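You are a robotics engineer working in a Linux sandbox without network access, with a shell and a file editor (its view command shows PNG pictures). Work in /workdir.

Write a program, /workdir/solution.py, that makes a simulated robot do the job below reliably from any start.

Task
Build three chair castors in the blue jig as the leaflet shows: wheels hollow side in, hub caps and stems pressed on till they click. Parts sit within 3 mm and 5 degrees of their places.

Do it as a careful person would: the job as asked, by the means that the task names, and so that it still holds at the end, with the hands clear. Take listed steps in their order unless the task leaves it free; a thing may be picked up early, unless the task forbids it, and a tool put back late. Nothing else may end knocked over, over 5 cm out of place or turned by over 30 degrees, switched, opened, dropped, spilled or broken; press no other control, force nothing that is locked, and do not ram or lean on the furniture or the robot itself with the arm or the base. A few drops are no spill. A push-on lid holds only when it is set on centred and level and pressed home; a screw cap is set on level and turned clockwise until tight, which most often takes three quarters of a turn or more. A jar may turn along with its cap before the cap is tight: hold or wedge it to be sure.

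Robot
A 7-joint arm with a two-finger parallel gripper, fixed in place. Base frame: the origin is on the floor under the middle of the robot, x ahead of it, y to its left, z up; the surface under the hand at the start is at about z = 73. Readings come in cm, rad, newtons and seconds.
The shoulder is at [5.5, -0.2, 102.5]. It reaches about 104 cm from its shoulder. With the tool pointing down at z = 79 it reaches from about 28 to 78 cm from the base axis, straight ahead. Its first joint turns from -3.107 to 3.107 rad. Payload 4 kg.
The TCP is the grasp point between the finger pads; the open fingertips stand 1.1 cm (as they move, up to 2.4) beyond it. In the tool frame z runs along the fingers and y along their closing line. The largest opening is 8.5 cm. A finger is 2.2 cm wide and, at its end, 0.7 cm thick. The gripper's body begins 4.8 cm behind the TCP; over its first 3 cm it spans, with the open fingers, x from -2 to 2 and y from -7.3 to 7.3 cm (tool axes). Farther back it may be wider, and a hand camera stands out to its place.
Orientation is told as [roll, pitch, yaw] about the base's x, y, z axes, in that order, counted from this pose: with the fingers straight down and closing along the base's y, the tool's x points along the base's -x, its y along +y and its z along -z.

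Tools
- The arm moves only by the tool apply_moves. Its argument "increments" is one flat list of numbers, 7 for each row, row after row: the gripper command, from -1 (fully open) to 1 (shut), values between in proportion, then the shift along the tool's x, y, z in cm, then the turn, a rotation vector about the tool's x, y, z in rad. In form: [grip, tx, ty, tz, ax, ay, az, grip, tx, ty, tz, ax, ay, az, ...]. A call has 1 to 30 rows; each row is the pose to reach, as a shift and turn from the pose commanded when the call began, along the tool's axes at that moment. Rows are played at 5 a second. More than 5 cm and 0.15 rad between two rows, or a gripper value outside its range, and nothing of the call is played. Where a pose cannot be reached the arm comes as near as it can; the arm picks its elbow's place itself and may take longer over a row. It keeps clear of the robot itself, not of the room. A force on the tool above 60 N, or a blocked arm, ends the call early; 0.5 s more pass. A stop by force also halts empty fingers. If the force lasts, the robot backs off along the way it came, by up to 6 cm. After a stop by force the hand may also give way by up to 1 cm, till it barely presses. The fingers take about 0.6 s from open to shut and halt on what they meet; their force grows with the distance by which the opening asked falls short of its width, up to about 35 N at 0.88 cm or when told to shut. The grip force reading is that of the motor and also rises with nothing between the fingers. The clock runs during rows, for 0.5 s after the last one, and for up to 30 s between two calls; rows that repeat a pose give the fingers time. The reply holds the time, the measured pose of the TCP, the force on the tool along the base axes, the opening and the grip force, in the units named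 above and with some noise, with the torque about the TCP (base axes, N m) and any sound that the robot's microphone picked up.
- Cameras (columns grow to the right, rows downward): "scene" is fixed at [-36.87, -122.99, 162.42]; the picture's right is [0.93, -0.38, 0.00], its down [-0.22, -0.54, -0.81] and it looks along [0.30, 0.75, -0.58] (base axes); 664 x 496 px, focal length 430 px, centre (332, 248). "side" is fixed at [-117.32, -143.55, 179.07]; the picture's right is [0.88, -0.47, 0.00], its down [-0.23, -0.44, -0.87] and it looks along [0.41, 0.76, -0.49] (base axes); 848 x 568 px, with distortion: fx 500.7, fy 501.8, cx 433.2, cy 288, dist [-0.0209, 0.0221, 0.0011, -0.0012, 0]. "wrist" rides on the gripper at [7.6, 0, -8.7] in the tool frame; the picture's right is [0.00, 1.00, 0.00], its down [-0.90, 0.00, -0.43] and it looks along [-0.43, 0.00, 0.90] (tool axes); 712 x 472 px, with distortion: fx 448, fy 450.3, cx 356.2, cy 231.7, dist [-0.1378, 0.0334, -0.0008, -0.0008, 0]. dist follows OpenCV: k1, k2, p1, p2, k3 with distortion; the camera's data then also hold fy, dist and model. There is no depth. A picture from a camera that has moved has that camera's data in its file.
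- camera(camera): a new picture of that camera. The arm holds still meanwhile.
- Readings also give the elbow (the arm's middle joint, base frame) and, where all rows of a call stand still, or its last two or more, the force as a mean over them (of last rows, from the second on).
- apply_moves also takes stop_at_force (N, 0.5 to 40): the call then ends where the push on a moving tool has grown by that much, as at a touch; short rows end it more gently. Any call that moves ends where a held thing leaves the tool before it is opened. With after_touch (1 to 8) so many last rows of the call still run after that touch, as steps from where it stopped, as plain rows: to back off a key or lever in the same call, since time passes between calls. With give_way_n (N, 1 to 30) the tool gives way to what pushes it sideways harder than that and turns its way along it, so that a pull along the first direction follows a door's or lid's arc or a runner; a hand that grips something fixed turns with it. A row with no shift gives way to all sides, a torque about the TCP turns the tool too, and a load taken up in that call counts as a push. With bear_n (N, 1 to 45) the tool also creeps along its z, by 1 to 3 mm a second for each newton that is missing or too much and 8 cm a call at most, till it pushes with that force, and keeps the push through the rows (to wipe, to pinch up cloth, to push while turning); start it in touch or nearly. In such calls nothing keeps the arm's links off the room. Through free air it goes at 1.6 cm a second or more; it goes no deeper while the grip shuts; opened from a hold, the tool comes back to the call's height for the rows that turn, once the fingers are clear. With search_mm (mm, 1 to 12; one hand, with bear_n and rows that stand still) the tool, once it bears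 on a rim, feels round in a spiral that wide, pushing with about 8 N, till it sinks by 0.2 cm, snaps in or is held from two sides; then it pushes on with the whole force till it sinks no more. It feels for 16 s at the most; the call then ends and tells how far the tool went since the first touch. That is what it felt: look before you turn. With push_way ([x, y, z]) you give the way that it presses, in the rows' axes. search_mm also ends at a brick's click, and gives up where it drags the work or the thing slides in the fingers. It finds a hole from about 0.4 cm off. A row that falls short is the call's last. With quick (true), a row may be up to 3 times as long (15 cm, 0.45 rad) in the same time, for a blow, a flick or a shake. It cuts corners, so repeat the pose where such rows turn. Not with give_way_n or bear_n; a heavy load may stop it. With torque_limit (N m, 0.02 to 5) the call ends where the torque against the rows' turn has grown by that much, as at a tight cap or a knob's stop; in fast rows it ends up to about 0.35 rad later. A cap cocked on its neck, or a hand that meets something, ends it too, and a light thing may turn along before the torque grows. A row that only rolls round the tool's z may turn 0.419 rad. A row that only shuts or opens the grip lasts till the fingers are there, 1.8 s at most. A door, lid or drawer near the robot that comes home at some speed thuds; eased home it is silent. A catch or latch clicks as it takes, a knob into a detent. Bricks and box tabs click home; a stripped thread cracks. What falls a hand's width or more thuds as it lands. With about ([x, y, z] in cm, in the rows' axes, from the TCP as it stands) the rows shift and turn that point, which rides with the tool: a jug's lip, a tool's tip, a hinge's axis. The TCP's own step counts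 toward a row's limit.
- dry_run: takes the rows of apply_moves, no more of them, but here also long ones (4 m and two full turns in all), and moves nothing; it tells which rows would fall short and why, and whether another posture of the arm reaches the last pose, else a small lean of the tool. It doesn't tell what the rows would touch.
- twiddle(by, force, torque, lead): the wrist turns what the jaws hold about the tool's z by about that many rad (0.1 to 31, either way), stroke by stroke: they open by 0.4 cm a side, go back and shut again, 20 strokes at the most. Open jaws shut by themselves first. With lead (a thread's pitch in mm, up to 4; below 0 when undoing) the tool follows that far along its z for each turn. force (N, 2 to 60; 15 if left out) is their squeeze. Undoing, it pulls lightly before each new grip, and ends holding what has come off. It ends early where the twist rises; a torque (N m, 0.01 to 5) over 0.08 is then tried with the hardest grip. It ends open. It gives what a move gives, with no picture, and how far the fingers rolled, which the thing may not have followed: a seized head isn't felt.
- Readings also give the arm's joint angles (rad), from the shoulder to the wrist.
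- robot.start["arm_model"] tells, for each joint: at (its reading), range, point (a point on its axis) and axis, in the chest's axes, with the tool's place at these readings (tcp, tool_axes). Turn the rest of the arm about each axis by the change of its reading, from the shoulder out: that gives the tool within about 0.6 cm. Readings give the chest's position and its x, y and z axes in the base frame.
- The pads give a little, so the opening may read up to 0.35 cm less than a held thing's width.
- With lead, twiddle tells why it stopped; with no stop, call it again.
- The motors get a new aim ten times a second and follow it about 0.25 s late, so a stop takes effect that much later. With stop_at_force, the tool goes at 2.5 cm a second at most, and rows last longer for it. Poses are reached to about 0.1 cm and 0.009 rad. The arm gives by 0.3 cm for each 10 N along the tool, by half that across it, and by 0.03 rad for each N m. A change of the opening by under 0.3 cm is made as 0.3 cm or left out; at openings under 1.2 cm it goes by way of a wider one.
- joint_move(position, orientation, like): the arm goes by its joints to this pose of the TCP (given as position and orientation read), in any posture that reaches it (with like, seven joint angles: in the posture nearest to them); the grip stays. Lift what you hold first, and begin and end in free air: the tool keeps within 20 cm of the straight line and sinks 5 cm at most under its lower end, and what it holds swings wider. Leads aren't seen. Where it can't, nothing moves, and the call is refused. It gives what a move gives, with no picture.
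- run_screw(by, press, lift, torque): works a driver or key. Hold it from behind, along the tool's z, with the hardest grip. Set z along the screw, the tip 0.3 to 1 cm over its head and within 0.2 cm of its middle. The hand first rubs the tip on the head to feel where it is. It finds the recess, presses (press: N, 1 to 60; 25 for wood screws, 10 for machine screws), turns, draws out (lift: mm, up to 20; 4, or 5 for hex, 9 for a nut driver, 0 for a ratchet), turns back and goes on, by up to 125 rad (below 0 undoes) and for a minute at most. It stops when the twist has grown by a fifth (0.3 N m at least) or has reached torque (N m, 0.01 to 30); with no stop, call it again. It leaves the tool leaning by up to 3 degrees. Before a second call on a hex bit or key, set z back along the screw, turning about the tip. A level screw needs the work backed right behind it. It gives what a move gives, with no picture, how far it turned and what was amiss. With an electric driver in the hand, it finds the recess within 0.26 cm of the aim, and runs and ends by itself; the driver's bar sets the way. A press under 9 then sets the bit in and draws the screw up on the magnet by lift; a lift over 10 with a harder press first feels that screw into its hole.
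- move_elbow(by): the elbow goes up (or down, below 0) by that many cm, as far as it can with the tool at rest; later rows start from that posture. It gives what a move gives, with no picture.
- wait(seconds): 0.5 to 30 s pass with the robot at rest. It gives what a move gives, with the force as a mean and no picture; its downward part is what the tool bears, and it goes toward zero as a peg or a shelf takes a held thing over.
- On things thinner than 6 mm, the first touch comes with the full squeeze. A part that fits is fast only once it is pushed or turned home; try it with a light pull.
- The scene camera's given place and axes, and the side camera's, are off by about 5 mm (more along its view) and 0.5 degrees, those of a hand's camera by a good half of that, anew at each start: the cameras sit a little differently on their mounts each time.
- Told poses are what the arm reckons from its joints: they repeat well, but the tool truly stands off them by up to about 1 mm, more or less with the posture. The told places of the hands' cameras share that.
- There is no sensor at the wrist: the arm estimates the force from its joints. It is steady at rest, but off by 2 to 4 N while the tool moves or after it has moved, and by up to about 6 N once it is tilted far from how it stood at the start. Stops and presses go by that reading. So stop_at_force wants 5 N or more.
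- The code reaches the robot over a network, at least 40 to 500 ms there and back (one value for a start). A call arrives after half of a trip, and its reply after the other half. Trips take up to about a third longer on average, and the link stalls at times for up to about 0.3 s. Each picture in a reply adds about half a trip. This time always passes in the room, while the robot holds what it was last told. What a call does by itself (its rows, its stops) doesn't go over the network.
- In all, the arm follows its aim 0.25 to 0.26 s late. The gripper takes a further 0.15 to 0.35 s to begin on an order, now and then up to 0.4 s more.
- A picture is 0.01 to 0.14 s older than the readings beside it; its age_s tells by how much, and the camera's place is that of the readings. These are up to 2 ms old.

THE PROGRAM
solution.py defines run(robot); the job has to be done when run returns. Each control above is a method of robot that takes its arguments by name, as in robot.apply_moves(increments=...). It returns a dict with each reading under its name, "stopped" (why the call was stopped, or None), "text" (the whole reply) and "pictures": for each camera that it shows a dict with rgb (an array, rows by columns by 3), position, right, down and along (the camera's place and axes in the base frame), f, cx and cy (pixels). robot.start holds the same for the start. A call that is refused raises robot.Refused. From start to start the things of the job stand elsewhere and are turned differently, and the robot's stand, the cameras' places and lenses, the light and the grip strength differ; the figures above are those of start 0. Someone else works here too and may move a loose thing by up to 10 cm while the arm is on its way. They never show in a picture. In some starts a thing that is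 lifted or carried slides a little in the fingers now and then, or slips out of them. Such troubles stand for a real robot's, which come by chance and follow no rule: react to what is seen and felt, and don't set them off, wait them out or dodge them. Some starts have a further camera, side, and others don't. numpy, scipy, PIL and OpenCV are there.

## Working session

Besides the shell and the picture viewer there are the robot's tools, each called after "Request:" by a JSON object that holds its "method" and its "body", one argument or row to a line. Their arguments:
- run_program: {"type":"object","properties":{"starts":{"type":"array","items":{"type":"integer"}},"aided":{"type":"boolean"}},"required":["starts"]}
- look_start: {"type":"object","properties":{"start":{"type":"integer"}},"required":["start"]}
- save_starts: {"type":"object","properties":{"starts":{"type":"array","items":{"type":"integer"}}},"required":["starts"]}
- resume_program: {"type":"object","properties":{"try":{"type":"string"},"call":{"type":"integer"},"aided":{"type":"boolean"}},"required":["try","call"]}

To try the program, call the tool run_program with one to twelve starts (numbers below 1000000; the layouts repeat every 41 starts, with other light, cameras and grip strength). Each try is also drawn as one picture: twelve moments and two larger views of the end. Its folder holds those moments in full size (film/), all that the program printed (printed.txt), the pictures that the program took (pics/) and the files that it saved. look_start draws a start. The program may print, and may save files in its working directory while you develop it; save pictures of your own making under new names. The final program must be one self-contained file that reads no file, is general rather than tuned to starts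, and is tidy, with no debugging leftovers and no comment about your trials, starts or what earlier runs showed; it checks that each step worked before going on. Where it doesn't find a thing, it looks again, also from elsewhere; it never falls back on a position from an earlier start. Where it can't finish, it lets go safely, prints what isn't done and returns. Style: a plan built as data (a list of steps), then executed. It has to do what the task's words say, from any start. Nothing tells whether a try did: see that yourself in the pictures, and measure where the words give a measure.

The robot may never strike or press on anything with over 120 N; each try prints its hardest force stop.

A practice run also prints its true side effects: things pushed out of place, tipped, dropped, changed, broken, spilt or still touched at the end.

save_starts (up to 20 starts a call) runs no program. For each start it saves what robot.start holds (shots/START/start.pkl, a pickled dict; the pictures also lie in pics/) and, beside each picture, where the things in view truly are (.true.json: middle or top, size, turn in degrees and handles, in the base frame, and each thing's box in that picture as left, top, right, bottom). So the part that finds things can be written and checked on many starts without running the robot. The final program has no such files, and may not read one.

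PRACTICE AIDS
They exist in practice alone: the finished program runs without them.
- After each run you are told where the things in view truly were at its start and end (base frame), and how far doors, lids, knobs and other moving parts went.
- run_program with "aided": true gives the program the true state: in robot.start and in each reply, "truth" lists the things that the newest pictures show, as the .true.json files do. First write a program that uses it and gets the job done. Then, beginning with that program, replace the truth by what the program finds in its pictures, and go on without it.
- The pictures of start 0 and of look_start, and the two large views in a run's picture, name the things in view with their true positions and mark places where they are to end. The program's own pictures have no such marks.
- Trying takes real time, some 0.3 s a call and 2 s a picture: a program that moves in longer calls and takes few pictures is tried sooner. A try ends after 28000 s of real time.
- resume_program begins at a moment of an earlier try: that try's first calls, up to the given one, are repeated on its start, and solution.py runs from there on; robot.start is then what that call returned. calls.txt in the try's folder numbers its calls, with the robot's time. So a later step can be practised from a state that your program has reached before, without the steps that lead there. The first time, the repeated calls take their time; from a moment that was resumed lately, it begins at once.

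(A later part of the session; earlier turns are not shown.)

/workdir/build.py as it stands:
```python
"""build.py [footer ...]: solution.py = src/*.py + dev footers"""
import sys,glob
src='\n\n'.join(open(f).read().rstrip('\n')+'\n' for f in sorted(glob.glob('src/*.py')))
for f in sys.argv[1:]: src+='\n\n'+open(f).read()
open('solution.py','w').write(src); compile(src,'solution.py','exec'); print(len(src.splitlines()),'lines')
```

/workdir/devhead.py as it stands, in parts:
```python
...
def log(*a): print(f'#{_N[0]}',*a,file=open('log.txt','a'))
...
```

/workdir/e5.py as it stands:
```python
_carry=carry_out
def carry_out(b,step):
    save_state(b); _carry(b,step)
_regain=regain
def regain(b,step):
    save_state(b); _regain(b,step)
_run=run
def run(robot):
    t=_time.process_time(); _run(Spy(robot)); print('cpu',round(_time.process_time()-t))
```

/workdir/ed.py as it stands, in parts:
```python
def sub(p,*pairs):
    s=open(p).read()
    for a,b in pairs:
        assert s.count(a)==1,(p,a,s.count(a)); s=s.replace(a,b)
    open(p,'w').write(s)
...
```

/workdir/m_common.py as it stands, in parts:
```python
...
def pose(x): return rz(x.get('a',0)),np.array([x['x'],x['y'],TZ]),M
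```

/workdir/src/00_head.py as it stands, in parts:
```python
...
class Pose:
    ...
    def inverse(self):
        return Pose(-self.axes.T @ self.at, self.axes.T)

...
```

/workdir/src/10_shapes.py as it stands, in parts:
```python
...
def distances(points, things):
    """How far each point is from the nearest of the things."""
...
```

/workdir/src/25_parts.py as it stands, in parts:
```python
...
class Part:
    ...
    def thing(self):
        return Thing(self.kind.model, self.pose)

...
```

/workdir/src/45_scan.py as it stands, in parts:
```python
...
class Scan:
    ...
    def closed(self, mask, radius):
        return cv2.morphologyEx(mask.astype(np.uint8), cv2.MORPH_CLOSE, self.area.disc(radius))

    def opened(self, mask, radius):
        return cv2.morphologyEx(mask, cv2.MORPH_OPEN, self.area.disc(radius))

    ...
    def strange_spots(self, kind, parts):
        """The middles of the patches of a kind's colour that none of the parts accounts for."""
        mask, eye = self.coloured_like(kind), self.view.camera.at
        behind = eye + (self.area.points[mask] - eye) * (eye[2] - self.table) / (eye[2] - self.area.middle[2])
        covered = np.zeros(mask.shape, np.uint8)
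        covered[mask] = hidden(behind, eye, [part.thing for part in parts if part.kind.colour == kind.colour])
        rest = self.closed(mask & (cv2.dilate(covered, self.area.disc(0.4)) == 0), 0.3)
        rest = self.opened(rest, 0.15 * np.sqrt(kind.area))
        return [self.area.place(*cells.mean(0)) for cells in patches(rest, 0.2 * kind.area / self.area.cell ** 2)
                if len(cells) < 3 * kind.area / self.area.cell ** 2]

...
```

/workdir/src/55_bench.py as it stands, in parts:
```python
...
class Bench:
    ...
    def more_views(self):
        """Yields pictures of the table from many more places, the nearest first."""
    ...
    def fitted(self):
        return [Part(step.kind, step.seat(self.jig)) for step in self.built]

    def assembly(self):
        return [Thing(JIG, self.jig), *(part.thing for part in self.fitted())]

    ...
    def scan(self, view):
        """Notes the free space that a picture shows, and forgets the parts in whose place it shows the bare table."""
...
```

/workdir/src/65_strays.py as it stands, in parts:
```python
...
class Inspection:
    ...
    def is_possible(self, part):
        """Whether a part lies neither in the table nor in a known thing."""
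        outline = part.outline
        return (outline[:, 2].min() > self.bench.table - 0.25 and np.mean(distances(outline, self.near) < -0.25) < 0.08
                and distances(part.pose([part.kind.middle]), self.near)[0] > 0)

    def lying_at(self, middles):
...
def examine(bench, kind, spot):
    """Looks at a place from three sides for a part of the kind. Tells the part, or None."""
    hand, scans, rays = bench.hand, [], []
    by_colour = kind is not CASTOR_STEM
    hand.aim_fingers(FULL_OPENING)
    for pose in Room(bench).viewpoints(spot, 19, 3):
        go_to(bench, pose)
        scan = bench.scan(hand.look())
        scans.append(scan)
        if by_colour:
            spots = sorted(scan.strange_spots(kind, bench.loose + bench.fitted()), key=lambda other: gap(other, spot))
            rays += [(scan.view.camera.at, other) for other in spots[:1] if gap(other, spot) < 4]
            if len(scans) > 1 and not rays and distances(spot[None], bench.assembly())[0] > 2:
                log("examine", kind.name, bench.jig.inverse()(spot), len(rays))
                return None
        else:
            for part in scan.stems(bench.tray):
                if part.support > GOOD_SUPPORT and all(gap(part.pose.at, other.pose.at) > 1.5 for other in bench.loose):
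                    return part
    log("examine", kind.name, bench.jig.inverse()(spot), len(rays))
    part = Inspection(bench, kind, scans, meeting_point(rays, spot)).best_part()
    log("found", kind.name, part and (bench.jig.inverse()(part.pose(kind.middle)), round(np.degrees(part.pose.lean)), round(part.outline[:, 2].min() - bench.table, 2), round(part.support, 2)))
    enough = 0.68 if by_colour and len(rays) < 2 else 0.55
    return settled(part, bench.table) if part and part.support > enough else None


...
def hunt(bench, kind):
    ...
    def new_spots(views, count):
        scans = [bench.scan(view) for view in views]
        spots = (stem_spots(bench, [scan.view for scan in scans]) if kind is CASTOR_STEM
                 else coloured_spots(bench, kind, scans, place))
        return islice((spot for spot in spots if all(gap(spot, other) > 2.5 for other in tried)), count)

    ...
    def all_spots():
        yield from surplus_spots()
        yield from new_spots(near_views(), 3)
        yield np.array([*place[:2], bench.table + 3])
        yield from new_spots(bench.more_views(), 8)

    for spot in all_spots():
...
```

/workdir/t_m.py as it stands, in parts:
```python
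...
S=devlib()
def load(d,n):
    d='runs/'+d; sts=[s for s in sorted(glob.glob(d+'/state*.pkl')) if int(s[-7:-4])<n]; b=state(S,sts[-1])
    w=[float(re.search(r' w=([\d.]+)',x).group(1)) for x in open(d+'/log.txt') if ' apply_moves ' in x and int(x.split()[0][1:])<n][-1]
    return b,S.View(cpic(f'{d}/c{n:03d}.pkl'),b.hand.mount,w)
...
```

```bash
cd /workdir; python build.py devhead.py e5.py; cat lg.sh; du -sh runs; df -h . | tail -1
```

```text
2158 lines
#!/bin/bash
# lg.sh start [pattern] : short log of the newest try of a start
d=$(ls -d /workdir/runs/*_start$1 | tail -1); echo $d; grep -v ' apply_moves ' $d/log.txt | grep -E "${2:-.}" | sed -E 's/ +/ /g; s/array//g; s/([ \[-])0\./\1./g' | cut -c1-190
17G	runs
/dev/vda        252G   19G   63G  23% /
```

Request:
{"method": "run_program", "body": {
  "starts": [168,169,170,171,172,173,174,175,176,177,178,179]
}}

```text
start 168: the program ran to its end; ended at 672 s after 335 calls; force stops 0; side effects: none; picture: runs/041_start168/film.png
truly, at the start (base frame, cm): 
truly, at the end (base frame, cm): axle pin middle [34.0, -48.8, 76.7], turned -11.0 degrees; castor wheel middle [28.0, -54.8, 75.1], turned -144.0 degrees; castor wheel middle [34.0, -48.8, 78.0], turned -158.0 degrees; castor body middle [26.8, -54.0, 76.6], turned -134.0 degrees; axle pin middle [40.0, -42.8, 76.7], turned -170.0 degrees; castor wheel middle [34.0, -48.8, 75.1], turned 30.0 degrees; castor wheel middle [28.0, -54.8, 78.0], turned -137.0 degrees; castor body middle [38.8, -42.0, 76.6], turned -135.0 degrees; axle pin middle [28.0, -54.8, 76.7], turned 170.0 degrees; castor wheel middle [40.0, -42.8, 75.1], turned 26.0 degrees; castor wheel middle [40.0, -42.8, 78.0], turned -95.0 degrees; castor body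 middle [32.8, -48.0, 76.6], turned -135.0 degrees; hub cap middle [28.0, -54.8, 79.5], turned -59.0 degrees; castor stem middle [28.7, -46.1, 76.6], turned -135.0 degrees; hub cap middle [34.0, -48.8, 79.5], turned -124.0 degrees; castor stem middle [34.7, -40.1, 76.6], turned -135.0 degrees
All three castors are built.
cpu 27

start 169: the program ran to its end; ended at 654 s after 327 calls; force stops 0; side effects: none; picture: runs/041_start169/film.png
truly, at the start (base frame, cm): 
truly, at the end (base frame, cm): axle pin middle [32.9, -49.8, 76.7], turned -66.0 degrees; castor wheel middle [32.9, -49.9, 75.1], turned 54.0 degrees; castor wheel middle [21.0, -61.9, 78.0], turned -119.0 degrees; castor body middle [19.7, -61.1, 76.6], turned -134.0 degrees; axle pin middle [20.9, -61.9, 76.7], turned -126.0 degrees; castor wheel middle [26.9, -55.9, 75.1], turned -93.0 degrees; castor wheel middle [26.9, -55.9, 78.0], turned -123.0 degrees; castor body middle [25.7, -55.1, 76.6], turned -135.0 degrees; axle pin middle [26.9, -55.9, 76.7], turned -125.0 degrees; castor wheel middle [21.0, -61.9, 75.1], turned -112.0 degrees; castor wheel middle [32.9, -49.9, 78.0], turned -134.0 degrees; castor body middle [31.7, -49.1, 76.6], turned -134.0 degrees; hub cap middle [20.9, -61.9, 79.5], turned 38.0 degrees; castor stem middle [27.6, -47.3, 76.6], turned -134.0 degrees; hub cap middle [26.9, -55.9, 79.5], turned -51.0 degrees; castor stem middle [15.6, -59.3, 76.6], turned -134.0 degrees
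All three castors are built.
cpu 31

start 170: the program ran to its end; ended at 745 s after 346 calls; force stops 0; side effects: none; picture: runs/041_start170/film.png
truly, at the start (base frame, cm): 
truly, at the end (base frame, cm): axle pin middle [58.6, -11.9, 76.7], turned -169.0 degrees; castor wheel middle [58.6, -20.5, 75.1], turned -116.0 degrees; castor wheel middle [58.5, -11.9, 78.0], turned -89.0 degrees; castor body middle [57.1, -29.3, 76.6], turned -89.0 degrees; axle pin middle [58.5, -29.0, 76.7], turned 15.0 degrees; castor wheel middle [58.6, -29.0, 75.1], turned 16.0 degrees; castor wheel middle [58.5, -20.5, 78.0], turned -88.0 degrees; castor body middle [57.1, -12.3, 76.6], turned -89.0 degrees; axle pin middle [58.5, -20.5, 76.7], turned 54.0 degrees; castor wheel middle [58.6, -12.0, 75.1], turned -44.0 degrees; castor wheel middle [58.6, -28.9, 78.0], turned -90.0 degrees; castor body middle [57.1, -20.8, 76.6], turned -89.0 degrees; hub cap middle [58.6, -11.9, 79.5], turned 6.0 degrees; castor stem middle [52.9, -13.9, 76.6], turned -89.0 degrees; hub cap middle [58.5, -20.5, 79.5], turned -160.0 degrees; castor stem middle [52.9, -30.9, 76.6], turned -89.0 degrees
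At the lower wheel of castor 1: the lower wheel is no longer between the fingers.
All three castors are built.
cpu 34

start 171: the program ran to its end; ended at 614 s after 329 calls; force stops 0; side effects: none; picture: runs/041_start171/film.png
truly, at the start (base frame, cm): 
truly, at the end (base frame, cm): axle pin middle [58.5, -20.5, 76.7], turned 55.0 degrees; castor wheel middle [58.6, -20.5, 75.1], turned 0.0 degrees; castor wheel middle [58.5, -11.9, 78.0], turned -99.0 degrees; castor body middle [57.1, -12.3, 76.6], turned -89.0 degrees; axle pin middle [58.5, -12.0, 76.7], turned 26.0 degrees; castor wheel middle [58.5, -29.0, 75.1], turned 127.0 degrees; castor wheel middle [58.6, -20.5, 78.0], turned -35.0 degrees; castor body middle [57.1, -20.8, 76.6], turned -90.0 degrees; axle pin middle [58.6, -29.0, 76.7], turned 10.0 degrees; castor wheel middle [58.5, -12.0, 75.1], turned 121.0 degrees; castor wheel middle [58.6, -29.0, 78.0], turned -80.0 degrees; castor body middle [57.1, -29.3, 76.6], turned -89.0 degrees; hub cap middle [58.6, -20.5, 79.5], turned 74.0 degrees; castor stem middle [52.9, -22.3, 76.6], turned -90.0 degrees; hub cap middle [58.5, -12.0, 79.5], turned -1.0 degrees; castor stem middle [52.9, -14.0, 76.6], turned -89.0 degrees
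All three castors are built.
cpu 33

start 172: the program ran to its end; ended at 690 s after 356 calls; force stops 0; side effects: none; picture: runs/041_start172/film.png
truly, at the start (base frame, cm): 
truly, at the end (base frame, cm): 
At the axle of castor 2: the axle slipped out.
One axle cannot be found.
At the axle of castor 2: the axle slipped out.
Not done: axle of castor 3, lower wheel of castor 3, body of castor 3, upper wheel of castor 3, hub cap of castor 3, stem of castor 3.
cpu 48

start 173: the program ran to its end; ended at 710 s after 355 calls; force stops 0; side effects: none; picture: runs/041_start173/film.png
truly, at the start (base frame, cm): 
truly, at the end (base frame, cm): axle pin middle [20.9, -47.8, 76.7], turned 12.0 degrees; castor wheel middle [26.9, -41.7, 75.1], turned 29.0 degrees; castor wheel middle [33.0, -35.7, 78.0], turned -129.0 degrees; castor body middle [19.7, -47.0, 76.6], turned -135.0 degrees; axle pin middle [26.9, -41.7, 76.7], turned -149.0 degrees; castor wheel middle [20.9, -47.8, 75.1], turned -121.0 degrees; castor wheel middle [20.9, -47.7, 78.0], turned -133.0 degrees; castor body middle [25.7, -40.9, 76.6], turned -135.0 degrees; axle pin middle [33.0, -35.7, 76.7], turned -37.0 degrees; castor wheel middle [33.0, -35.7, 75.1], turned 150.0 degrees; castor wheel middle [26.9, -41.7, 78.0], turned -145.0 degrees; castor body middle [31.7, -34.9, 76.6], turned -135.0 degrees; hub cap middle [33.0, -35.7, 79.5], turned 77.0 degrees; castor stem middle [15.6, -45.2, 76.6], turned -135.0 degrees; hub cap middle [20.9, -47.8, 79.5], turned 68.0 degrees; castor stem middle [21.6, -39.1, 76.6], turned -135.0 degrees
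At the lower wheel of castor 1: the fingers met something on the way down.
All three castors are built.
cpu 44

start 174: the program ran to its end; ended at 757 s after 399 calls; force stops 0; side effects: none; picture: runs/041_start174/film.png
truly, at the start (base frame, cm): 
truly, at the end (base frame, cm): axle pin middle [53.5, -17.0, 76.7], turned 26.0 degrees; castor wheel middle [53.5, -34.0, 75.1], turned 97.0 degrees; castor wheel middle [53.5, -17.0, 78.0], turned -82.0 degrees; castor body middle [52.1, -34.3, 76.6], turned -90.0 degrees; axle pin middle [53.5, -34.0, 76.7], turned -45.0 degrees; castor wheel middle [53.5, -25.5, 75.1], turned 151.0 degrees; castor wheel middle [53.5, -25.5, 78.0], turned -75.0 degrees; castor body middle [52.1, -25.8, 76.6], turned -90.0 degrees; axle pin middle [53.5, -25.5, 76.7], turned -151.0 degrees; castor wheel middle [53.5, -17.0, 75.1], turned 106.0 degrees; castor wheel middle [53.5, -34.0, 78.0], turned -67.0 degrees; castor body middle [52.1, -17.3, 76.6], turned -90.0 degrees; hub cap middle [53.5, -25.5, 79.5], turned 82.0 degrees; castor stem middle [47.9, -35.9, 76.6], turned -90.0 degrees; hub cap middle [53.5, -34.0, 79.5], turned -73.0 degrees; castor stem middle [47.9, -27.4, 76.6], turned -90.0 degrees
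At the body of castor 1: the body slipped out.
At the hub cap of castor 2: the hub cap slipped out.
All three castors are built.
cpu 49

start 175: the program ran to its end; ended at 644 s after 338 calls; force stops 0; side effects: none; picture: runs/041_start175/film.png
truly, at the start (base frame, cm): 
truly, at the end (base frame, cm): axle pin middle [48.5, -17.0, 76.7], turned -77.0 degrees; castor wheel middle [48.6, -25.5, 75.1], turned -160.0 degrees; castor wheel middle [48.5, -34.0, 78.0], turned -85.0 degrees; castor body middle [47.1, -34.3, 76.6], turned -90.0 degrees; axle pin middle [48.5, -34.0, 76.7], turned -4.0 degrees; castor wheel middle [48.6, -17.0, 75.1], turned -142.0 degrees; castor wheel middle [48.5, -25.5, 78.0], turned -75.0 degrees; castor body middle [47.1, -25.8, 76.6], turned -90.0 degrees; axle pin middle [48.5, -25.5, 76.7], turned -17.0 degrees; castor wheel middle [48.5, -34.0, 75.1], turned -28.0 degrees; castor wheel middle [48.5, -16.9, 78.0], turned -90.0 degrees; castor body middle [47.1, -17.3, 76.6], turned -89.0 degrees; hub cap middle [48.5, -25.5, 79.5], turned -23.0 degrees; castor stem middle [42.9, -35.9, 76.6], turned -90.0 degrees; hub cap middle [48.5, -17.0, 79.5], turned 95.0 degrees; castor stem middle [42.9, -27.4, 76.6], turned -90.0 degrees
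At the lower wheel of castor 1: the fingers met something on the way down.
All three castors are built.
cpu 36

start 176: the program ran to its end; ended at 854 s after 447 calls; force stops 0; side effects: none; picture: runs/041_start176/film.png
truly, at the start (base frame, cm): 
truly, at the end (base frame, cm): axle pin middle [43.6, -46.3, 76.7], turned -57.0 degrees; castor wheel middle [31.6, -58.3, 75.1], turned -133.0 degrees; castor wheel middle [37.5, -52.3, 78.0], turned -120.0 degrees; castor body middle [30.3, -57.6, 76.6], turned -135.0 degrees; axle pin middle [31.6, -58.3, 76.7], turned 100.0 degrees; castor wheel middle [43.6, -46.3, 75.1], turned -53.0 degrees; castor wheel middle [31.6, -58.3, 78.0], turned -134.0 degrees; castor body middle [36.3, -51.5, 76.6], turned -135.0 degrees; axle pin middle [37.6, -52.3, 76.7], turned 145.0 degrees; castor wheel middle [37.6, -52.3, 75.1], turned 81.0 degrees; castor wheel middle [43.6, -46.3, 78.0], turned -125.0 degrees; castor body middle [42.3, -45.6, 76.6], turned -135.0 degrees; hub cap middle [43.6, -46.3, 79.5], turned -146.0 degrees; castor stem middle [26.2, -55.7, 76.6], turned -135.0 degrees; hub cap middle [31.6, -58.3, 79.5], turned 165.0 degrees; castor stem middle [32.2, -49.7, 76.6], turned -135.0 degrees
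At the hub cap of castor 3: the hub cap is not where it was seen.
At the hub cap of castor 3: the fingers did not close on the hub cap.
At the hub cap of castor 3: the hub cap is not where it was seen.
All three castors are built.
cpu 46

start 177: the program ran to its end; ended at 683 s after 332 calls; force stops 0; side effects: none; picture: runs/041_start177/film.png
truly, at the start (base frame, cm): 
truly, at the end (base frame, cm): axle pin middle [36.5, -46.3, 76.7], turned -35.0 degrees; castor wheel middle [30.5, -52.4, 75.1], turned 86.0 degrees; castor wheel middle [36.5, -46.3, 78.0], turned -98.0 degrees; castor body middle [29.2, -51.6, 76.6], turned -135.0 degrees; axle pin middle [30.5, -52.4, 76.7], turned 33.0 degrees; castor wheel middle [36.5, -46.3, 75.1], turned -120.0 degrees; castor wheel middle [30.5, -52.3, 78.0], turned -135.0 degrees; castor body middle [35.3, -45.5, 76.6], turned -135.0 degrees; axle pin middle [24.4, -58.4, 76.7], turned -148.0 degrees; castor wheel middle [24.4, -58.4, 75.1], turned -90.0 degrees; castor wheel middle [24.4, -58.4, 78.0], turned -89.0 degrees; castor body middle [23.2, -57.6, 76.6], turned -135.0 degrees; hub cap middle [36.5, -46.3, 79.5], turned 134.0 degrees; castor stem middle [19.1, -55.7, 76.6], turned -135.0 degrees; hub cap middle [24.4, -58.4, 79.5], turned 86.0 degrees; castor stem middle [25.1, -49.7, 76.6], turned -135.0 degrees
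At the body of castor 3: the body is no longer between the fingers.
All three castors are built.
cpu 40

start 178: the program ran to its end; ended at 700 s after 319 calls; force stops 0; side effects: none; picture: runs/041_start178/film.png
truly, at the start (base frame, cm): 
truly, at the end (base frame, cm): axle pin middle [20.9, -54.8, 76.7], turned -109.0 degrees; castor wheel middle [33.0, -42.8, 75.1], turned -86.0 degrees; castor wheel middle [33.0, -42.8, 78.0], turned -132.0 degrees; castor body middle [25.7, -48.1, 76.6], turned -134.0 degrees; axle pin middle [26.9, -48.8, 76.7], turned 169.0 degrees; castor wheel middle [26.9, -48.8, 75.1], turned -82.0 degrees; castor wheel middle [27.0, -48.8, 78.0], turned -114.0 degrees; castor body middle [19.7, -54.0, 76.6], turned -135.0 degrees; axle pin middle [33.0, -42.8, 76.7], turned -102.0 degrees; castor wheel middle [20.9, -54.8, 75.1], turned -165.0 degrees; castor wheel middle [21.0, -54.8, 78.0], turned -109.0 degrees; castor body middle [31.7, -42.0, 76.6], turned -135.0 degrees; hub cap middle [26.9, -48.8, 79.5], turned 126.0 degrees; castor stem middle [21.6, -46.2, 76.6], turned -134.0 degrees; hub cap middle [20.9, -54.8, 79.5], turned 113.0 degrees; castor stem middle [27.6, -40.1, 76.6], turned -135.0 degrees
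All three castors are built.
cpu 31

start 179: the program ran to its end; ended at 628 s after 314 calls; force stops 0; side effects: none; picture: runs/041_start179/film.png
truly, at the start (base frame, cm): 
truly, at the end (base frame, cm): axle pin middle [48.6, -15.5, 76.7], turned 34.0 degrees; castor wheel middle [48.5, -15.5, 75.1], turned -103.0 degrees; castor wheel middle [48.6, -7.0, 78.0], turned -57.0 degrees; castor body middle [47.1, -7.3, 76.6], turned -90.0 degrees; axle pin middle [48.5, -7.0, 76.7], turned -41.0 degrees; castor wheel middle [48.6, -23.9, 75.1], turned -84.0 degrees; castor wheel middle [48.6, -15.5, 78.0], turned -105.0 degrees; castor body middle [47.1, -24.3, 76.6], turned -90.0 degrees; axle pin middle [48.6, -24.0, 76.7], turned 101.0 degrees; castor wheel middle [48.5, -7.0, 75.1], turned -125.0 degrees; castor wheel middle [48.6, -24.0, 78.0], turned -90.0 degrees; castor body middle [47.1, -15.8, 76.6], turned -90.0 degrees; hub cap middle [48.5, -7.0, 79.5], turned 98.0 degrees; castor stem middle [42.9, -8.9, 76.6], turned -90.0 degrees; hub cap middle [48.6, -15.5, 79.5], turned 3.0 degrees; castor stem middle [42.9, -17.3, 76.6], turned -90.0 degrees
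All three castors are built.
cpu 31
```

```bash
cd /workdir; ./lg.sh 172 | head -70; ls runs/041_start172 | grep -v '^c[0-9]' | head -30
```

```text
/workdir/runs/041_start172
#10 move_elbow t=20.3 {'by': 4.37790948622532} p=[48.64, -15.03, 87.82] o=[-.003, .0, -1.572] f=[.0, .2, -.6] w=8.51 g=0.1 q=[-.5, .6, -.3, 1.7, .2, .9, 1.7] {'out of reach, approached as fa
 TEXT out of reach, approached as far as the arm can: row 1
#15 move_elbow t=33.2 {'by': 6.851400195031204} p=[48.25, -15.53, 87.8] o=[.003, .001, .039] f=[-.4, -.2, -1.2] w=8.51 g=0.1 q=[-.1, .5, .4, 1.8, -.2, .9, -2.5] {'out of reach, approached as
 TEXT out of reach, approached as far as the arm can: row 1
#25 cheapest the axle 1.09
#28 above axle of castor 1 .8 16 (([ .039, -.045, . ]), .87)
#28 cheapest the axle .83
#30 down [-.022 .003 . ] .86 1.0 [-.013 .079 .046]
#31 shut .79 [ .019 -.082 .044]
#31 cheapest the seat .3
#34 held [ .015 -.004 .004] [ .001 -.001 -. ] .90 | [ .003 -.003 .019] [ .001 -. -. ] .92 |
#34 jig [-.026 . .027] .9 .44
#35 enter 0 False [ .021 .047 -.453] [-.9 1. -.7]
#36 lower [ .041 .027 -.003] [-2.6 1.4 5.5]
#39 after [.02 .025 .003] [ .002 -. -. ] .91 .86
#39 cheapest the axle 1.1
#41 above axle of castor 2 .8 16 (([-.051, -.039, . ]), .94)
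#41 cheapest the axle 1.13
#43 above axle of castor 2 .8 8 (([.056, .039, . ]), .94)
#43 cheapest the axle 1.13
#45 down [-.025 -.006 . ] .86 1.0 [-.005 .03 .005]
#46 shut .79 [-.019 .044 .008]
#46 cheapest the seat .22
 TEXT stopped in row 9: the held thing left the tool; the commanded pose is now the measured one
#47 MISHAP the axle slipped out
#49 after [-.001 .043 -.004] [.003 . . ] .93 .86
#52 move_elbow t=108.2 {'by': 4.727789947718236} p=[46.05, -22.11, 91.17] o=[.002, -.004, -1.571] f=[-.6, .8, -.8] w=8.51 g=0.1 q=[-.8, .5, -.4, 1.7, .2, 1.0, 1.9] {'out of reach, approached
 TEXT out of reach, approached as far as the arm can: row 1
#58 move_elbow t=122.3 {'by': 4.291911212461997} p=[41.76, -38.2, 91.24] o=[-.002, .004, 1.047] f=[.6, .3, -1.3] w=8.51 g=0.1 q=[-.6, .6, .3, 1.4, -.2, 1.1, -1.1] {'out of reach, approached 
 TEXT out of reach, approached as far as the arm can: row 1
#61 move_elbow t=126.9 {'by': 4.703367394836761} p=[40.24, -37.69, 84.15] o=[-.002, .001, -.002] f=[-1.0, .7, -.9] w=8.51 g=0.1 q=[-.7, .7, .3, 1.6, -.2, .9, -2.1] {'out of reach, approached
 TEXT out of reach, approached as far as the arm can: row 1
#64 examine axle [ -4.495 -22.24 -.2 ] 0
#68 move_elbow t=142.3 {'by': 8.11114483552555} p=[46.02, -26.93, 86.12] o=[-.007, -.002, -1.576] f=[-.7, .2, -1.0] w=8.51 g=0.0 q=[-.7, .6, -.2, 1.6, .2, .9, 2.0] {'out of reach, approached
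 TEXT out of reach, approached as far as the arm can: row 1
#70 examine axle [ -2.507 -15.248 1.8 ] 0
#107 move_elbow t=201.6 {'by': 4.503974585680851} p=[35.23, -29.5, 98.15] o=[-.003, .003, .004] f=[-1.2, 1.6, -.8] w=8.51 g=0.1 q=[-.3, .3, .6, 1.7, -.2, 1.2, -2.1] {'out of reach, approache
 TEXT out of reach, approached as far as the arm can: row 1
#120 move_elbow t=226.0 {'by': 6.47973672493319} p=[54.29, 10.36, 98.2] o=[.0, .0, -.197] f=[-.6, .2, -1.7] w=8.51 g=0.0 q=[.0, .5, -.3, 1.4, .2, 1.2, 2.6] {'out of reach, approached as far 
 TEXT out of reach, approached as far as the arm can: row 1
#134 examine axle [29.979 -1.411 -.2 ] 1
#134 found axle (([29.482, .329, -.404]), 37, np.float64(-.12), .46)
#140 examine axle [30.206 -8.563 -.2 ] 2
#140 found axle (([30.175, -5.866, 3.731]), 150, np.float64(-.18), .44)
#145 examine axle [ 26.378 -23.747 -.2 ] 0
#153 examine axle [ 30.508 -13.415 -.2 ] 1
#153 found axle (([ 30.58 , -13.669, 4.054]), 127, np.float64(1.57), .61)
#159 examine axle [32.513 1.323 -.2 ] 1
#159 found axle (([32.635, 1.586, .659]), 51, np.float64(0.77), .29)
#159 cheapest the axle .09
#161 above axle of castor 2 .8 0 (([-.033, .005, . ]), .87)
#161 cheapest the axle .09
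#163 down [ .012 -.015 . ] .87 .99 [ .049 .024 -.08 ]
#164 shut .79 [ .021 .058 -.08 ]
#164 cheapest the seat .01
 TEXT stopped in row 8: the held thing left the tool; the commanded pose is now the measured one
#165 MISHAP the axle slipped out
#173 move_elbow t=360.6 {'by': 5.829195893431091} p=[59.98, -5.38, 91.24] o=[.005, .0, -1.571] f=[-.1, .1, -1.2] w=8.51 g=0.1 q=[-.3, .7, -.3, 1.4, .2, 1.1, 1.5] {'out of reach, approached a
 TEXT out of reach, approached as far as the arm can: row 1
#179 examine axle [14.976 1.644 -.2 ] 3
#179 found axle (([15.676, 1.927, -.95 ]), 0, np.float64(-.01), .83)
#179 cheapest the axle .01
#180 move_elbow t=378.7 {'by': 5.8742217906208225} p=[60.3, -15.68, 84.27] o=[-.007, .002, .518] f=[-.6, .7, -1.6] w=8.51 g=0.1 q=[-.1, .8, .3, 1.4, -.3, 1.0, -2.1] {'out of reach, approache
 TEXT out of reach, approached as far as the arm can: row 1
#183 above axle of castor 2 .8 0 (([ .015, -.012, . ]), .95)
#183 cheapest the axle .01
#185 down [-.04 .017 . ] .92 1.0 [-.048 -.024 .01 ]
#186 shut .79 [-.004 -.038 .01 ]
#186 cheapest the seat .01
calls.txt
film
film.png
log.txt
pics
printed.txt
solution.py
state025.pkl
state039.pkl
state047.pkl
state159.pkl
state165.pkl
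state179.pkl
state193.pkl
state206.pkl
state218.pkl
state235.pkl
state254.pkl
state269.pkl
state281.pkl
state303.pkl
state325.pkl
state340.pkl
```

View /workdir/runs/041_start172/film.png

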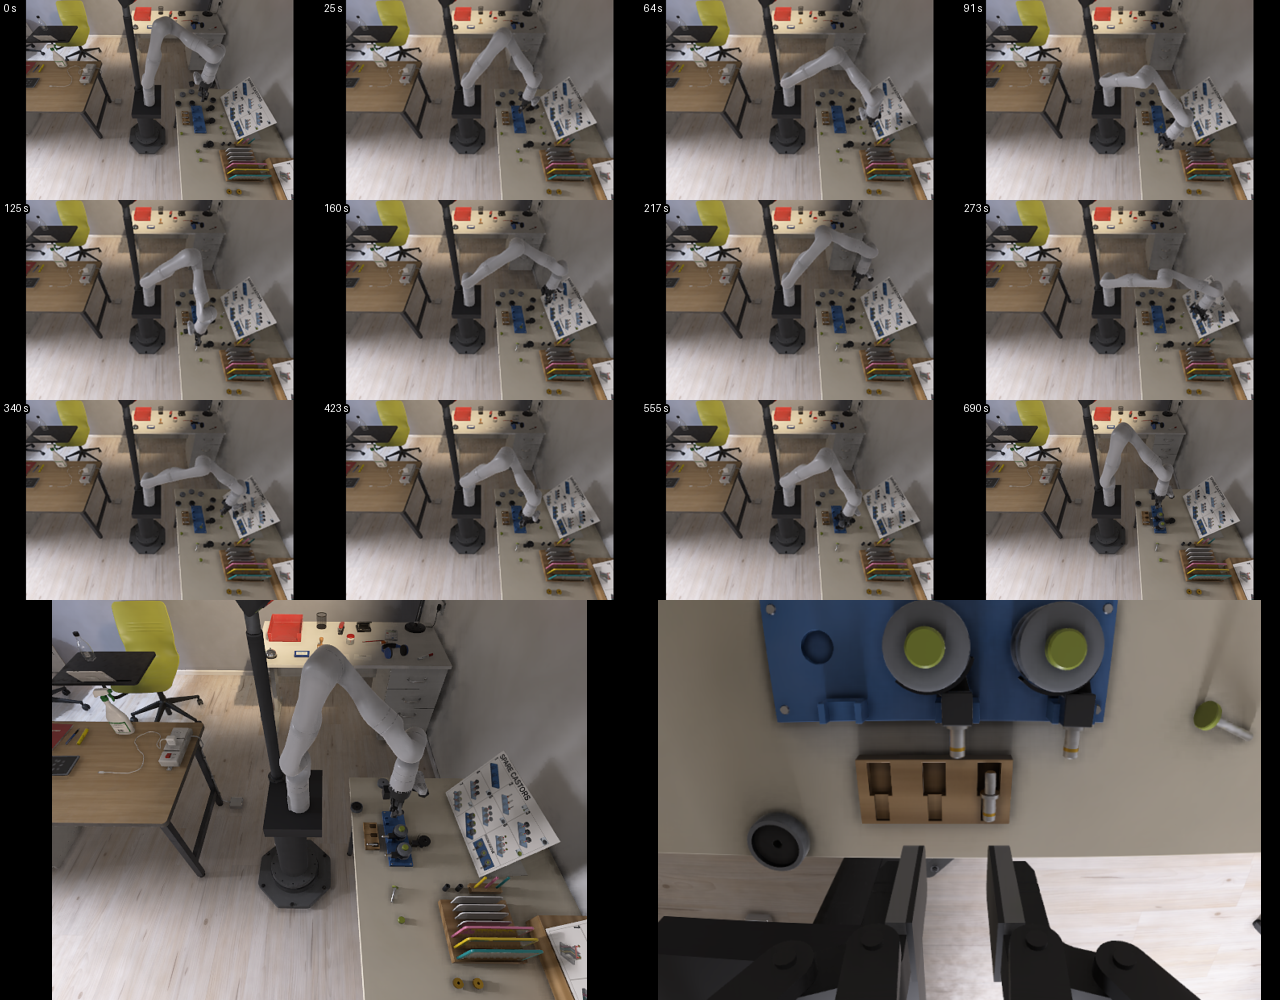

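```bash
cd /workdir; cat t_ex.py; cat t_sh.py; cat dev.py; ls runs/041_start172/c0[4-7]*; python t_sh.py 3 0.6 041_start172:53-70
```

```text
# replay the examines of a run offline: t_ex.py run[:call,call] ...
from t_m import *
import time
K={k.name:k for k in S.KINDS}
def replay(d,n,kind,spot):
    ns=pics(d,max(1,n-14),n)[-3:]; b=load(d,ns[0])[0]; views=[load(d,k)[1] for k in ns]
    spot=b.jig(spot); b.loose=[p for p in b.loose if S.gap(p.pose.at,spot)>2.5 or p.kind is not kind]
    it=iter(views); b.hand.look=lambda:next(it); S.go_to=lambda *a:None; vp=S.Room.viewpoints; S.Room.viewpoints=lambda *a:[0]*3
    out=[]; S.log=lambda *a:out.append(a); p=S.examine(b,kind,spot); S.Room.viewpoints=vp; return b,views,p,out
def examines(a):
    d,*only=a.split(':')
    for l in open(f'runs/{d}/log.txt'):
        m=re.match(r'#(\d+) examine (.*?) \[(.*)\] (\d)',l)
        if m and (m.group(1) in only[0].split(',') if only else m.group(4)!='0'): yield d,int(m.group(1)),K[m.group(2)],np.array(m.group(3).split(),float)
if __name__=='__main__':
  ims=[];lab=[]
  for a in sys.argv[1:]:
    for d,n,kind,spot in examines(a):
        t=time.time(); b,views,p,out=replay(d,n,kind,spot); s=f'{d} {n} {kind.name} {out[0][-1]} -> {out[-1][2:] if len(out)>1 else None} {time.time()-t:.0f}s'
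        if p:
            ims.append(draw(S,views[1],[p.thing],maxw=260,pad=25)); lab.append(f'{d[4:]} {n} {p.support:.2f}')
            b.loose.append(p); t=time.time(); out.clear()
            try: g=S.turning_grasp(b,p); s+=f' | w{g.grip.width} lean {np.degrees(S.PI-g.tool.lean):.0f} side {g.tool.axes[2,1]:.2f} cost {out[-1][-1]} {time.time()-t:.0f}s'
            except S.Mishap as e: s+=str(e)
        print(re.sub(r'\s+',' ',s.replace('array','').replace('np.float64','')),flush=True)
  if ims: mont.mont(ims,'v/a.png',6,1,labels=lab)
from t_m import *
ims=[];lab=[]
for a in sys.argv[3:]:
    d,r=a.split(':'); lo,hi=map(int,(r+'-'+r).split('-')[:2])
    for n in pics(d,lo,hi):
        im=cpic(f'runs/{d}/c{n:03d}.pkl')['rgb']; ims.append((255*np.clip(im[...,::-1]/230.,0,1)**.7).astype(np.uint8)); lab.append(f'{d}:{n}')
mont.mont(ims,'v/a.png',int(sys.argv[1]),float(sys.argv[2]),labels=lab)
import glob,pickle,numpy as np,cv2,mont
def lib(upto='99'):
    g={}; src=''.join(open(f).read() for f in sorted(glob.glob('src/*.py')) if f[4:6]<=upto); 
    import types,sys; m=types.ModuleType('sol'); sys.modules['sol']=m; exec(compile(src,'sol','exec'),m.__dict__); return m
def pic(f): return pickle.load(open(f,'rb'))['pictures']['wrist']
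def draw(S,v,things,maxw=600,pad=25,focus=None,extra=()):
    uvs=[]
    for k,(model,pose) in enumerate(things):
        s=S.Sighting(v,model,lambda x:pose,lambda x:v.camera,[*v.fingers,*extra,*[t for j,t in enumerate(things) if j!=k]])
        uvs.append(S.visible_edges(s,None)[1])
    f=np.vstack(uvs if focus is None else [uvs[i] for i in focus]) if uvs else np.zeros((0,2))
    if len(f)==0 or pad>500: lo,hi=np.array([0,0]),np.array([712,472])
    else: lo=np.maximum(f.min(0)-pad,0).astype(int); hi=np.minimum(f.max(0)+pad,[712,472]).astype(int)
    sc=min(maxw/(hi[0]-lo[0]),maxw*0.8/(hi[1]-lo[1]))
    im=(255*np.clip(v.rgb[lo[1]:hi[1],lo[0]:hi[0],::-1]/230.,0,1)**0.65).astype(np.uint8)
    im=cv2.resize(im,None,fx=sc,fy=sc,interpolation=cv2.INTER_CUBIC)
    for k,uv in enumerate(uvs):
        for q in np.round((uv-lo+.5)*sc-.5).astype(int):
            if 0<=q[0]<im.shape[1] and 0<=q[1]<im.shape[0]: im[q[1]:q[1]+2,q[0]:q[0]+1]=[(0,0,255),(0,255,255),(255,0,255),(255,255,0)][k%4]
    return im
np.set_printoptions(precision=3,suppress=True,linewidth=170)
def devlib():
    S=lib(); exec(open('devhead.py').read(),S.__dict__); return S
class FakeHand: pass
def state(S,path):
    import pickle
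    st=pickle.load(open('shots/0/start.pkl','rb'))
    class R: start=st
    return S.load_state(S.Hand(R),path)
def cpic(f): return pickle.load(open(f,'rb'))['wrist']
def topdown(S,b,views,half=44,cell=0.16):
    g=np.arange(-half,half,cell); X,Y=np.meshgrid(g[::-1],g[::-1][int(8/cell):-int(20/cell)]+5,indexing='xy')
    P=b.jig(np.stack([Y,X,0*X-0.7],-1)); im=np.zeros(P.shape,np.float32); best=np.full(P.shape[:2],9.)
    for v in views:
        d=v.camera.at-P; ang=np.arccos(d[...,2]/np.linalg.norm(d,axis=2)); ok=v.shows(P.reshape(-1,3)).reshape(P.shape[:2])&(ang<best)
        im[ok]=v.colours(P)[ok]; best[ok]=ang[ok]
    im=(255*np.clip(im[...,::-1]/230,0,1)**.7).astype(np.uint8).copy()
    def px(p):
        q=b.jig.inverse()(p); return int((X[0,0]-q[1])/cell),int((Y[0,0]-q[0])/cell)
    return im,P,px
def sheet(d,nums,cols=3,scale=0.75,crop=None,out='v/a.png',gamma=.65):
    ims=[]
    for n in nums:
        im=cpic(f'runs/{d}/c{n:03d}.pkl')['rgb']; im=(255*np.clip(im[...,::-1]/230.,0,1)**gamma).astype(np.uint8)
        ims.append(im if crop is None else im[crop[1]:crop[3],crop[0]:crop[2]])
    mont.mont(ims,out,cols,scale,labels=list(nums))
runs/041_start172/c041.pkl
runs/041_start172/c043.pkl
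runs/041_start172/c045.pkl
runs/041_start172/c049.pkl
runs/041_start172/c051.pkl
runs/041_start172/c054.pkl
runs/041_start172/c057.pkl
runs/041_start172/c060.pkl
runs/041_start172/c064.pkl
runs/041_start172/c067.pkl
runs/041_start172/c070.pkl
runs/041_start172/c072.pkl
runs/041_start172/c074.pkl
runs/041_start172/c076.pkl
runs/041_start172/c078.pkl
```

View /workdir/v/a.png

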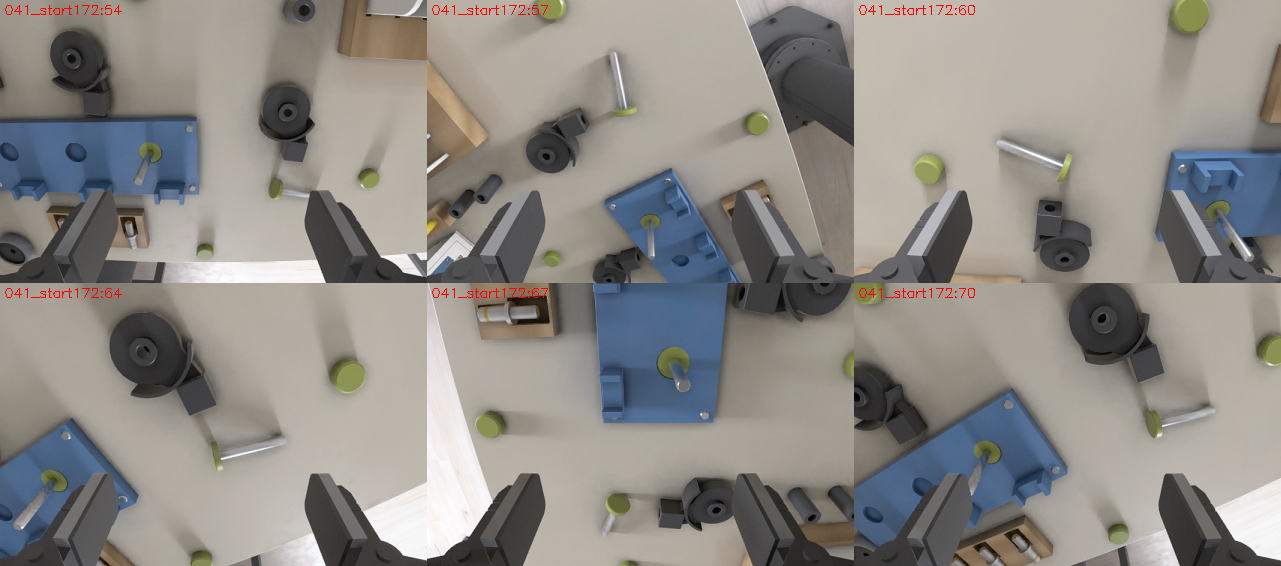

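```bash
cd /workdir; cat t_m.py; cat > t_q.py <<'E'
from t_m import *
d='041_start172'
for n in (54,57,60,64,67,70):
    b,v=load(d,n)[:2]; sc=b.scan(v); K=S.AXLE_PIN
    m=sc.is_green; near=np.linalg.norm(b.jig.inverse()(sc.area.points)[...,:2]-[-4.5,-20],axis=2)<3.5
    print(n,(m&near).sum()*.15**2,[(sc.opened(sc.closed(m,.3),r).astype(bool)&near).sum()*.15**2 for r in (.15,.26)],[b.jig.inverse()(s)[:2].round(1) for s in sc.strange_spots(K,b.loose+b.fitted())])
E
python t_q.py
```

```text
from dev import *
import sys,re
S=devlib()
def load(d,n):
    d='runs/'+d; sts=[s for s in sorted(glob.glob(d+'/state*.pkl')) if int(s[-7:-4])<n]; b=state(S,sts[-1])
    w=[float(re.search(r' w=([\d.]+)',x).group(1)) for x in open(d+'/log.txt') if ' apply_moves ' in x and int(x.split()[0][1:])<n][-1]
    return b,S.View(cpic(f'{d}/c{n:03d}.pkl'),b.hand.mount,w)
def pics(d,a,b_): return [n for n in range(a,b_+1) if glob.glob(f'runs/{d}/c{n:03d}.pkl')]
def masks(sc,size=430):
    im=(255*np.clip(sc.view.colours(sc.area.points)[...,::-1]/230,0,1)**.7).astype(np.uint8).copy(); im[~sc.shown]//=3
    m=np.zeros_like(im); m[sc.is_bare]=90; m[sc.is_other]=(0,0,200); m[sc.is_grey]=(255,255,255); m[sc.is_green]=(0,255,0); m[sc.is_wood]=(0,90,150)
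    return [cv2.resize(x[::-1],(size,size),interpolation=cv2.INTER_AREA) for x in (im,m)]
if __name__=='__main__':
    ims=[];lab=[]
    for a in sys.argv[1:]:
        d,n=a.split(':'); n=pics(d,int(n),int(n)+9)[0]; b,v=load(d,n); sc=S.Scan(v,b.table,b.table_colour,b.assembly())
        ims+=masks(sc,360); lab+=[f'{d}:{n}','']
        S.GOOD_SUPPORT=0.2; print(d,n,b.table_colour,[(p.kind.name,round(p.support,2)) for p in sc.parts([p for p in b.loose if S.gap(p.pose.at,v.tool.at)<3])])
    mont.mont(ims,'v/a.png',4,1,labels=lab)
54 3.3525 [np.float64(3.3074999999999997), np.float64(3.3525)] [array([ -5. , -22.5])]
57 1.3725 [np.float64(1.3725), np.float64(0.7875)] [array([ -4.5, -22.2])]
60 1.3499999999999999 [np.float64(1.3499999999999999), np.float64(0.3825)] []
64 0.9225 [np.float64(0.855), np.float64(0.0)] []
67 4.2299999999999995 [np.float64(4.2299999999999995), np.float64(4.2299999999999995)] [array([ -4.9, -22.7])]
70 1.9124999999999999 [np.float64(1.8225), np.float64(1.755)] [array([ -4.9, -22.5])]
```

```bash
cd /workdir; cat ed.py; cp -r src src_old4; cat > p_.py <<'E'
from ed import *
sub('src/45_scan.py',("rest = self.opened(rest, 0.15 * np.sqrt(kind.area))","rest = self.opened(rest, 0.7 * kind.middle[2])"))
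sub('src/65_strays.py',
('''        """Whether a part lies neither in the table nor in a known thing."""
        outline = part.outline
        return (outline[:, 2].min() > self.bench.table - 0.25 and np.mean(distances(outline, self.near) < -0.25) < 0.08
                and distances(part.pose([part.kind.middle]), self.near)[0] > 0)
''','''        """Whether a part rests on the table or on a known thing, and lies in neither."""
        outline = part.outline
        height, apart = outline[:, 2].min() - self.bench.table, distances(outline, self.near)
        return (height > -0.25 and min(height, apart.min()) < 0.5 and np.mean(apart < -0.25) < 0.08
                and distances(part.pose([part.kind.middle]), self.near)[0] > 0)
'''),
('''            if len(scans) > 1 and not rays and distances(spot[None], bench.assembly())[0] > 2:
                log("examine", kind.name, bench.jig.inverse()(spot), len(rays))
                return None
''',''),
('''    log("examine", kind.name, bench.jig.inverse()(spot), len(rays))
    part = Inspection''','''    log("examine", kind.name, bench.jig.inverse()(spot), len(rays))
    if by_colour and not rays and distances(spot[None], bench.assembly())[0] > 2:
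        return None
    part = Inspection'''),
('''        yield from new_spots(bench.more_views(), 8)
''','''        tried.clear()
        yield from new_spots(bench.more_views(), 9)
'''))
E
python p_.py; python t_q.py; grep -h "found" runs/0{3[4-9],4}*/log.txt | awk '{print}' | sed -E 's/ +/ /g; s/array|np.float64//g' | awk -F, '$NF+0>0.54' | cut -c1-110 | head -70
```

```text
def sub(p,*pairs):
    s=open(p).read()
    for a,b in pairs:
        assert s.count(a)==1,(p,a,s.count(a)); s=s.replace(a,b)
    open(p,'w').write(s)
def between(p,a,b,new):
    s=open(p).read(); i=s.index(a); j=s.index(b,i) if b else len(s); open(p,'w').write(s[:i]+new+s[j:])
54 3.3525 [np.float64(3.3074999999999997), np.float64(3.3525)] [array([ -5. , -22.5])]
57 1.3725 [np.float64(1.3725), np.float64(0.7875)] [array([ -4.7, -22.2])]
60 1.3499999999999999 [np.float64(1.3499999999999999), np.float64(0.3825)] [array([ -4.6, -22.4])]
64 0.9225 [np.float64(0.855), np.float64(0.0)] [array([ -4.8, -22.4])]
67 4.2299999999999995 [np.float64(4.2299999999999995), np.float64(4.2299999999999995)] [array([ -4.9, -22.7])]
70 1.9124999999999999 [np.float64(1.8225), np.float64(1.755)] [array([ -4.9, -22.5])]
#266 found stem (([-11.834, -4.574, 0.503]), 1, (0.9), 0.71)
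#302 found axle (([ -5.002, -21.504, 0.105]), 99, (0.03), 0.71)
#347 found axle (([10.717, -6.461, 0.069]), 98, (0.05), 0.73)
#373 found axle (([10.011, -6.374, -0.864]), 0, (0.08), 0.8)
#153 found body (([14.201, -3.165, -0.165]), 1, (-0.05), 0.79)
#283 found hub cap (([ -1.65 , -37.291, -0.659]), 2, (-0.0), 0.9)
#160 found body (([15.246, 0.951, -0.117]), 0, (0.03), 0.82)
#115 found axle (([ 8.994, 16.938, -0.919]), 0, (0.03), 0.88)
#337 found hub cap (([ 8.558, 0.966, -0.035]), 90, (-0.04), 0.88)
#360 found hub cap (([11.677, -1.105, -0.625]), 2, (0.04), 0.86)
#75 found axle (([ 15.511, -14.503, -0.865]), 0, (0.08), 0.83)
#151 found body (([11.79 , 2.533, -0.117]), 0, (0.04), 0.83)
#125 found lower wheel (([-11.389, 11.019, -0.262]), 1, (0.06), 0.8)
#191 found body (([ 2.846, -16.64 , -0.159]), 1, (-0.03), 0.74)
#210 found body (([ 2.852, -16.637, -0.171]), 1, (-0.05), 0.74)
#235 found body (([11.985, -6.07 , -0.183]), 1, (-0.05), 0.75)
#61 found axle (([-0.291, -2.117, 0.32 ]), 0, (1.27), 0.81)
#89 found axle (([10.029, -6.399, -0.896]), 0, (0.05), 0.81)
#174 found body (([ 6.247, -17.524, -0.118]), 1, (0.03), 0.73)
#83 found axle (([13.046, -7.473, -0.933]), 0, (0.01), 0.86)
#233 found body (([ 6.76 , -21.097, -0.166]), 0, (-0.03), 0.84)
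#311 found hub cap (([-10.353, -21.246, -0.617]), 2, (0.05), 0.88)
#95 found hub cap (([ 16.813, -12.099, -0.628]), 1, (0.04), 0.9)
#339 found hub cap (([ 16.772, -12.09 , -0.69 ]), 10, (-0.19), 0.73)
#356 found hub cap (([13.733, -3.479, -0.579]), 1, (0.09), 0.83)
#111 found lower wheel (([-11.863, 10.306, -0.253]), 0, (0.07), 0.89)
#86 found lower wheel (([-4.047, 18.831, -0.273]), 1, (0.04), 0.76)
#153 found axle (([ 30.58 , -13.669, 4.054]), 127, (1.57), 0.61)
#179 found axle (([15.676, 1.927, -0.95 ]), 0, (-0.01), 0.83)
#89 found lower wheel (([-3.42 , 18.31 , -0.267]), 0, (0.06), 0.91)
#138 found body (([12.004, 9.813, -0.138]), 0, (0.01), 0.85)
#273 found hub cap (([-10.005, -14.052, -0.021]), 83, (-0.07), 0.92)
#329 found hub cap (([ -9.812, -18.332, -0.612]), 1, (0.07), 0.87)
#97 found lower wheel (([ 0.204, 23.008, -0.285]), 0, (0.05), 0.86)
#95 found hub cap (([ 16.782, -12.074, -0.611]), 1, (0.08), 0.91)
#338 found hub cap (([ 16.763, -12.054, -0.649]), 10, (-0.15), 0.74)
#358 found hub cap (([ 19.336, -14.227, -0.62 ]), 2, (0.05), 0.94)
#376 found hub cap (([ 19.374, -14.216, -0.668]), 1, (0.02), 0.92)
#156 found body (([12.469, 10.989, -0.149]), 0, (-0.01), 0.77)
```

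```bash
cd /workdir; ./lg.sh 176 | grep -v -e move_elbow -e 'TEXT out of' | awk -F'[# ]' '($2>=70 && $2<100) || ($2>=312 && $2<385)' | cut -c1-150
```

```text
#95 examine hub cap [ 16.366 -12.122 -.2 ] 3
#95 found hub cap (([ 16.782, -12.074, -.611]), 1, np.float64(0.08), .91)
#95 cheapest the axle .01
#98 above axle of castor 1 .8 0 (([.033, .018, . ]), .92)
#98 cheapest the axle .01
#317 press 8 snap [ .033 -.144 -.062] [-1.2 4.4 19.4]
#320 after [-.003 .024 -.047] [-.001 -.018 . ] .97 1.0
#320 cheapest the hub cap 1.53
#323 above hub cap of castor 3 2.4 24 []
#323 MISHAP the hub cap is not where it was seen
#338 examine hub cap [ 16.384 -12.11 -.2 ] 3
#338 found hub cap (([ 16.763, -12.054, -.649]), 10, np.float64(-.15), .74)
#338 cheapest the hub cap 1.21
#341 down [ .017 -.001 .004] .53 1.0 [.104 .016 .172]
#342 shut .0 [.13 .004 .14 ]
#343 MISHAP the fingers did not close on the hub cap
#358 examine hub cap [ 18.229 -13.938 -.2 ] 2
#358 found hub cap (([ 19.336, -14.227, -.62 ]), 2, np.float64(0.05), .94)
#358 cheapest the hub cap 2.12
#361 above hub cap of castor 3 2.4 24 []
#361 MISHAP the hub cap is not where it was seen
#376 examine hub cap [ 18.898 -14.253 -.2 ] 2
#376 found hub cap (([ 19.374, -14.216, -.668]), 1, np.float64(0.02), .92)
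#376 cheapest the hub cap 1.92
#380 down [-.022 -.011 .014] .9 1.0 [ .003 -.004 .177]
#381 shut 2.35 [-.058 .039 .149]
#381 cheapest the seat 1.38
#383 held [ .017 -.009 .003] [-. .001 -. ] .93 | [ .056 -.01 -.049] [.001 .017 . ] .97 |
#383 jig [ .016 -.032 .022] .98 .28
#384 enter 0 False [-.024 -.033 -.707] [1.3 1.3 .4]
```

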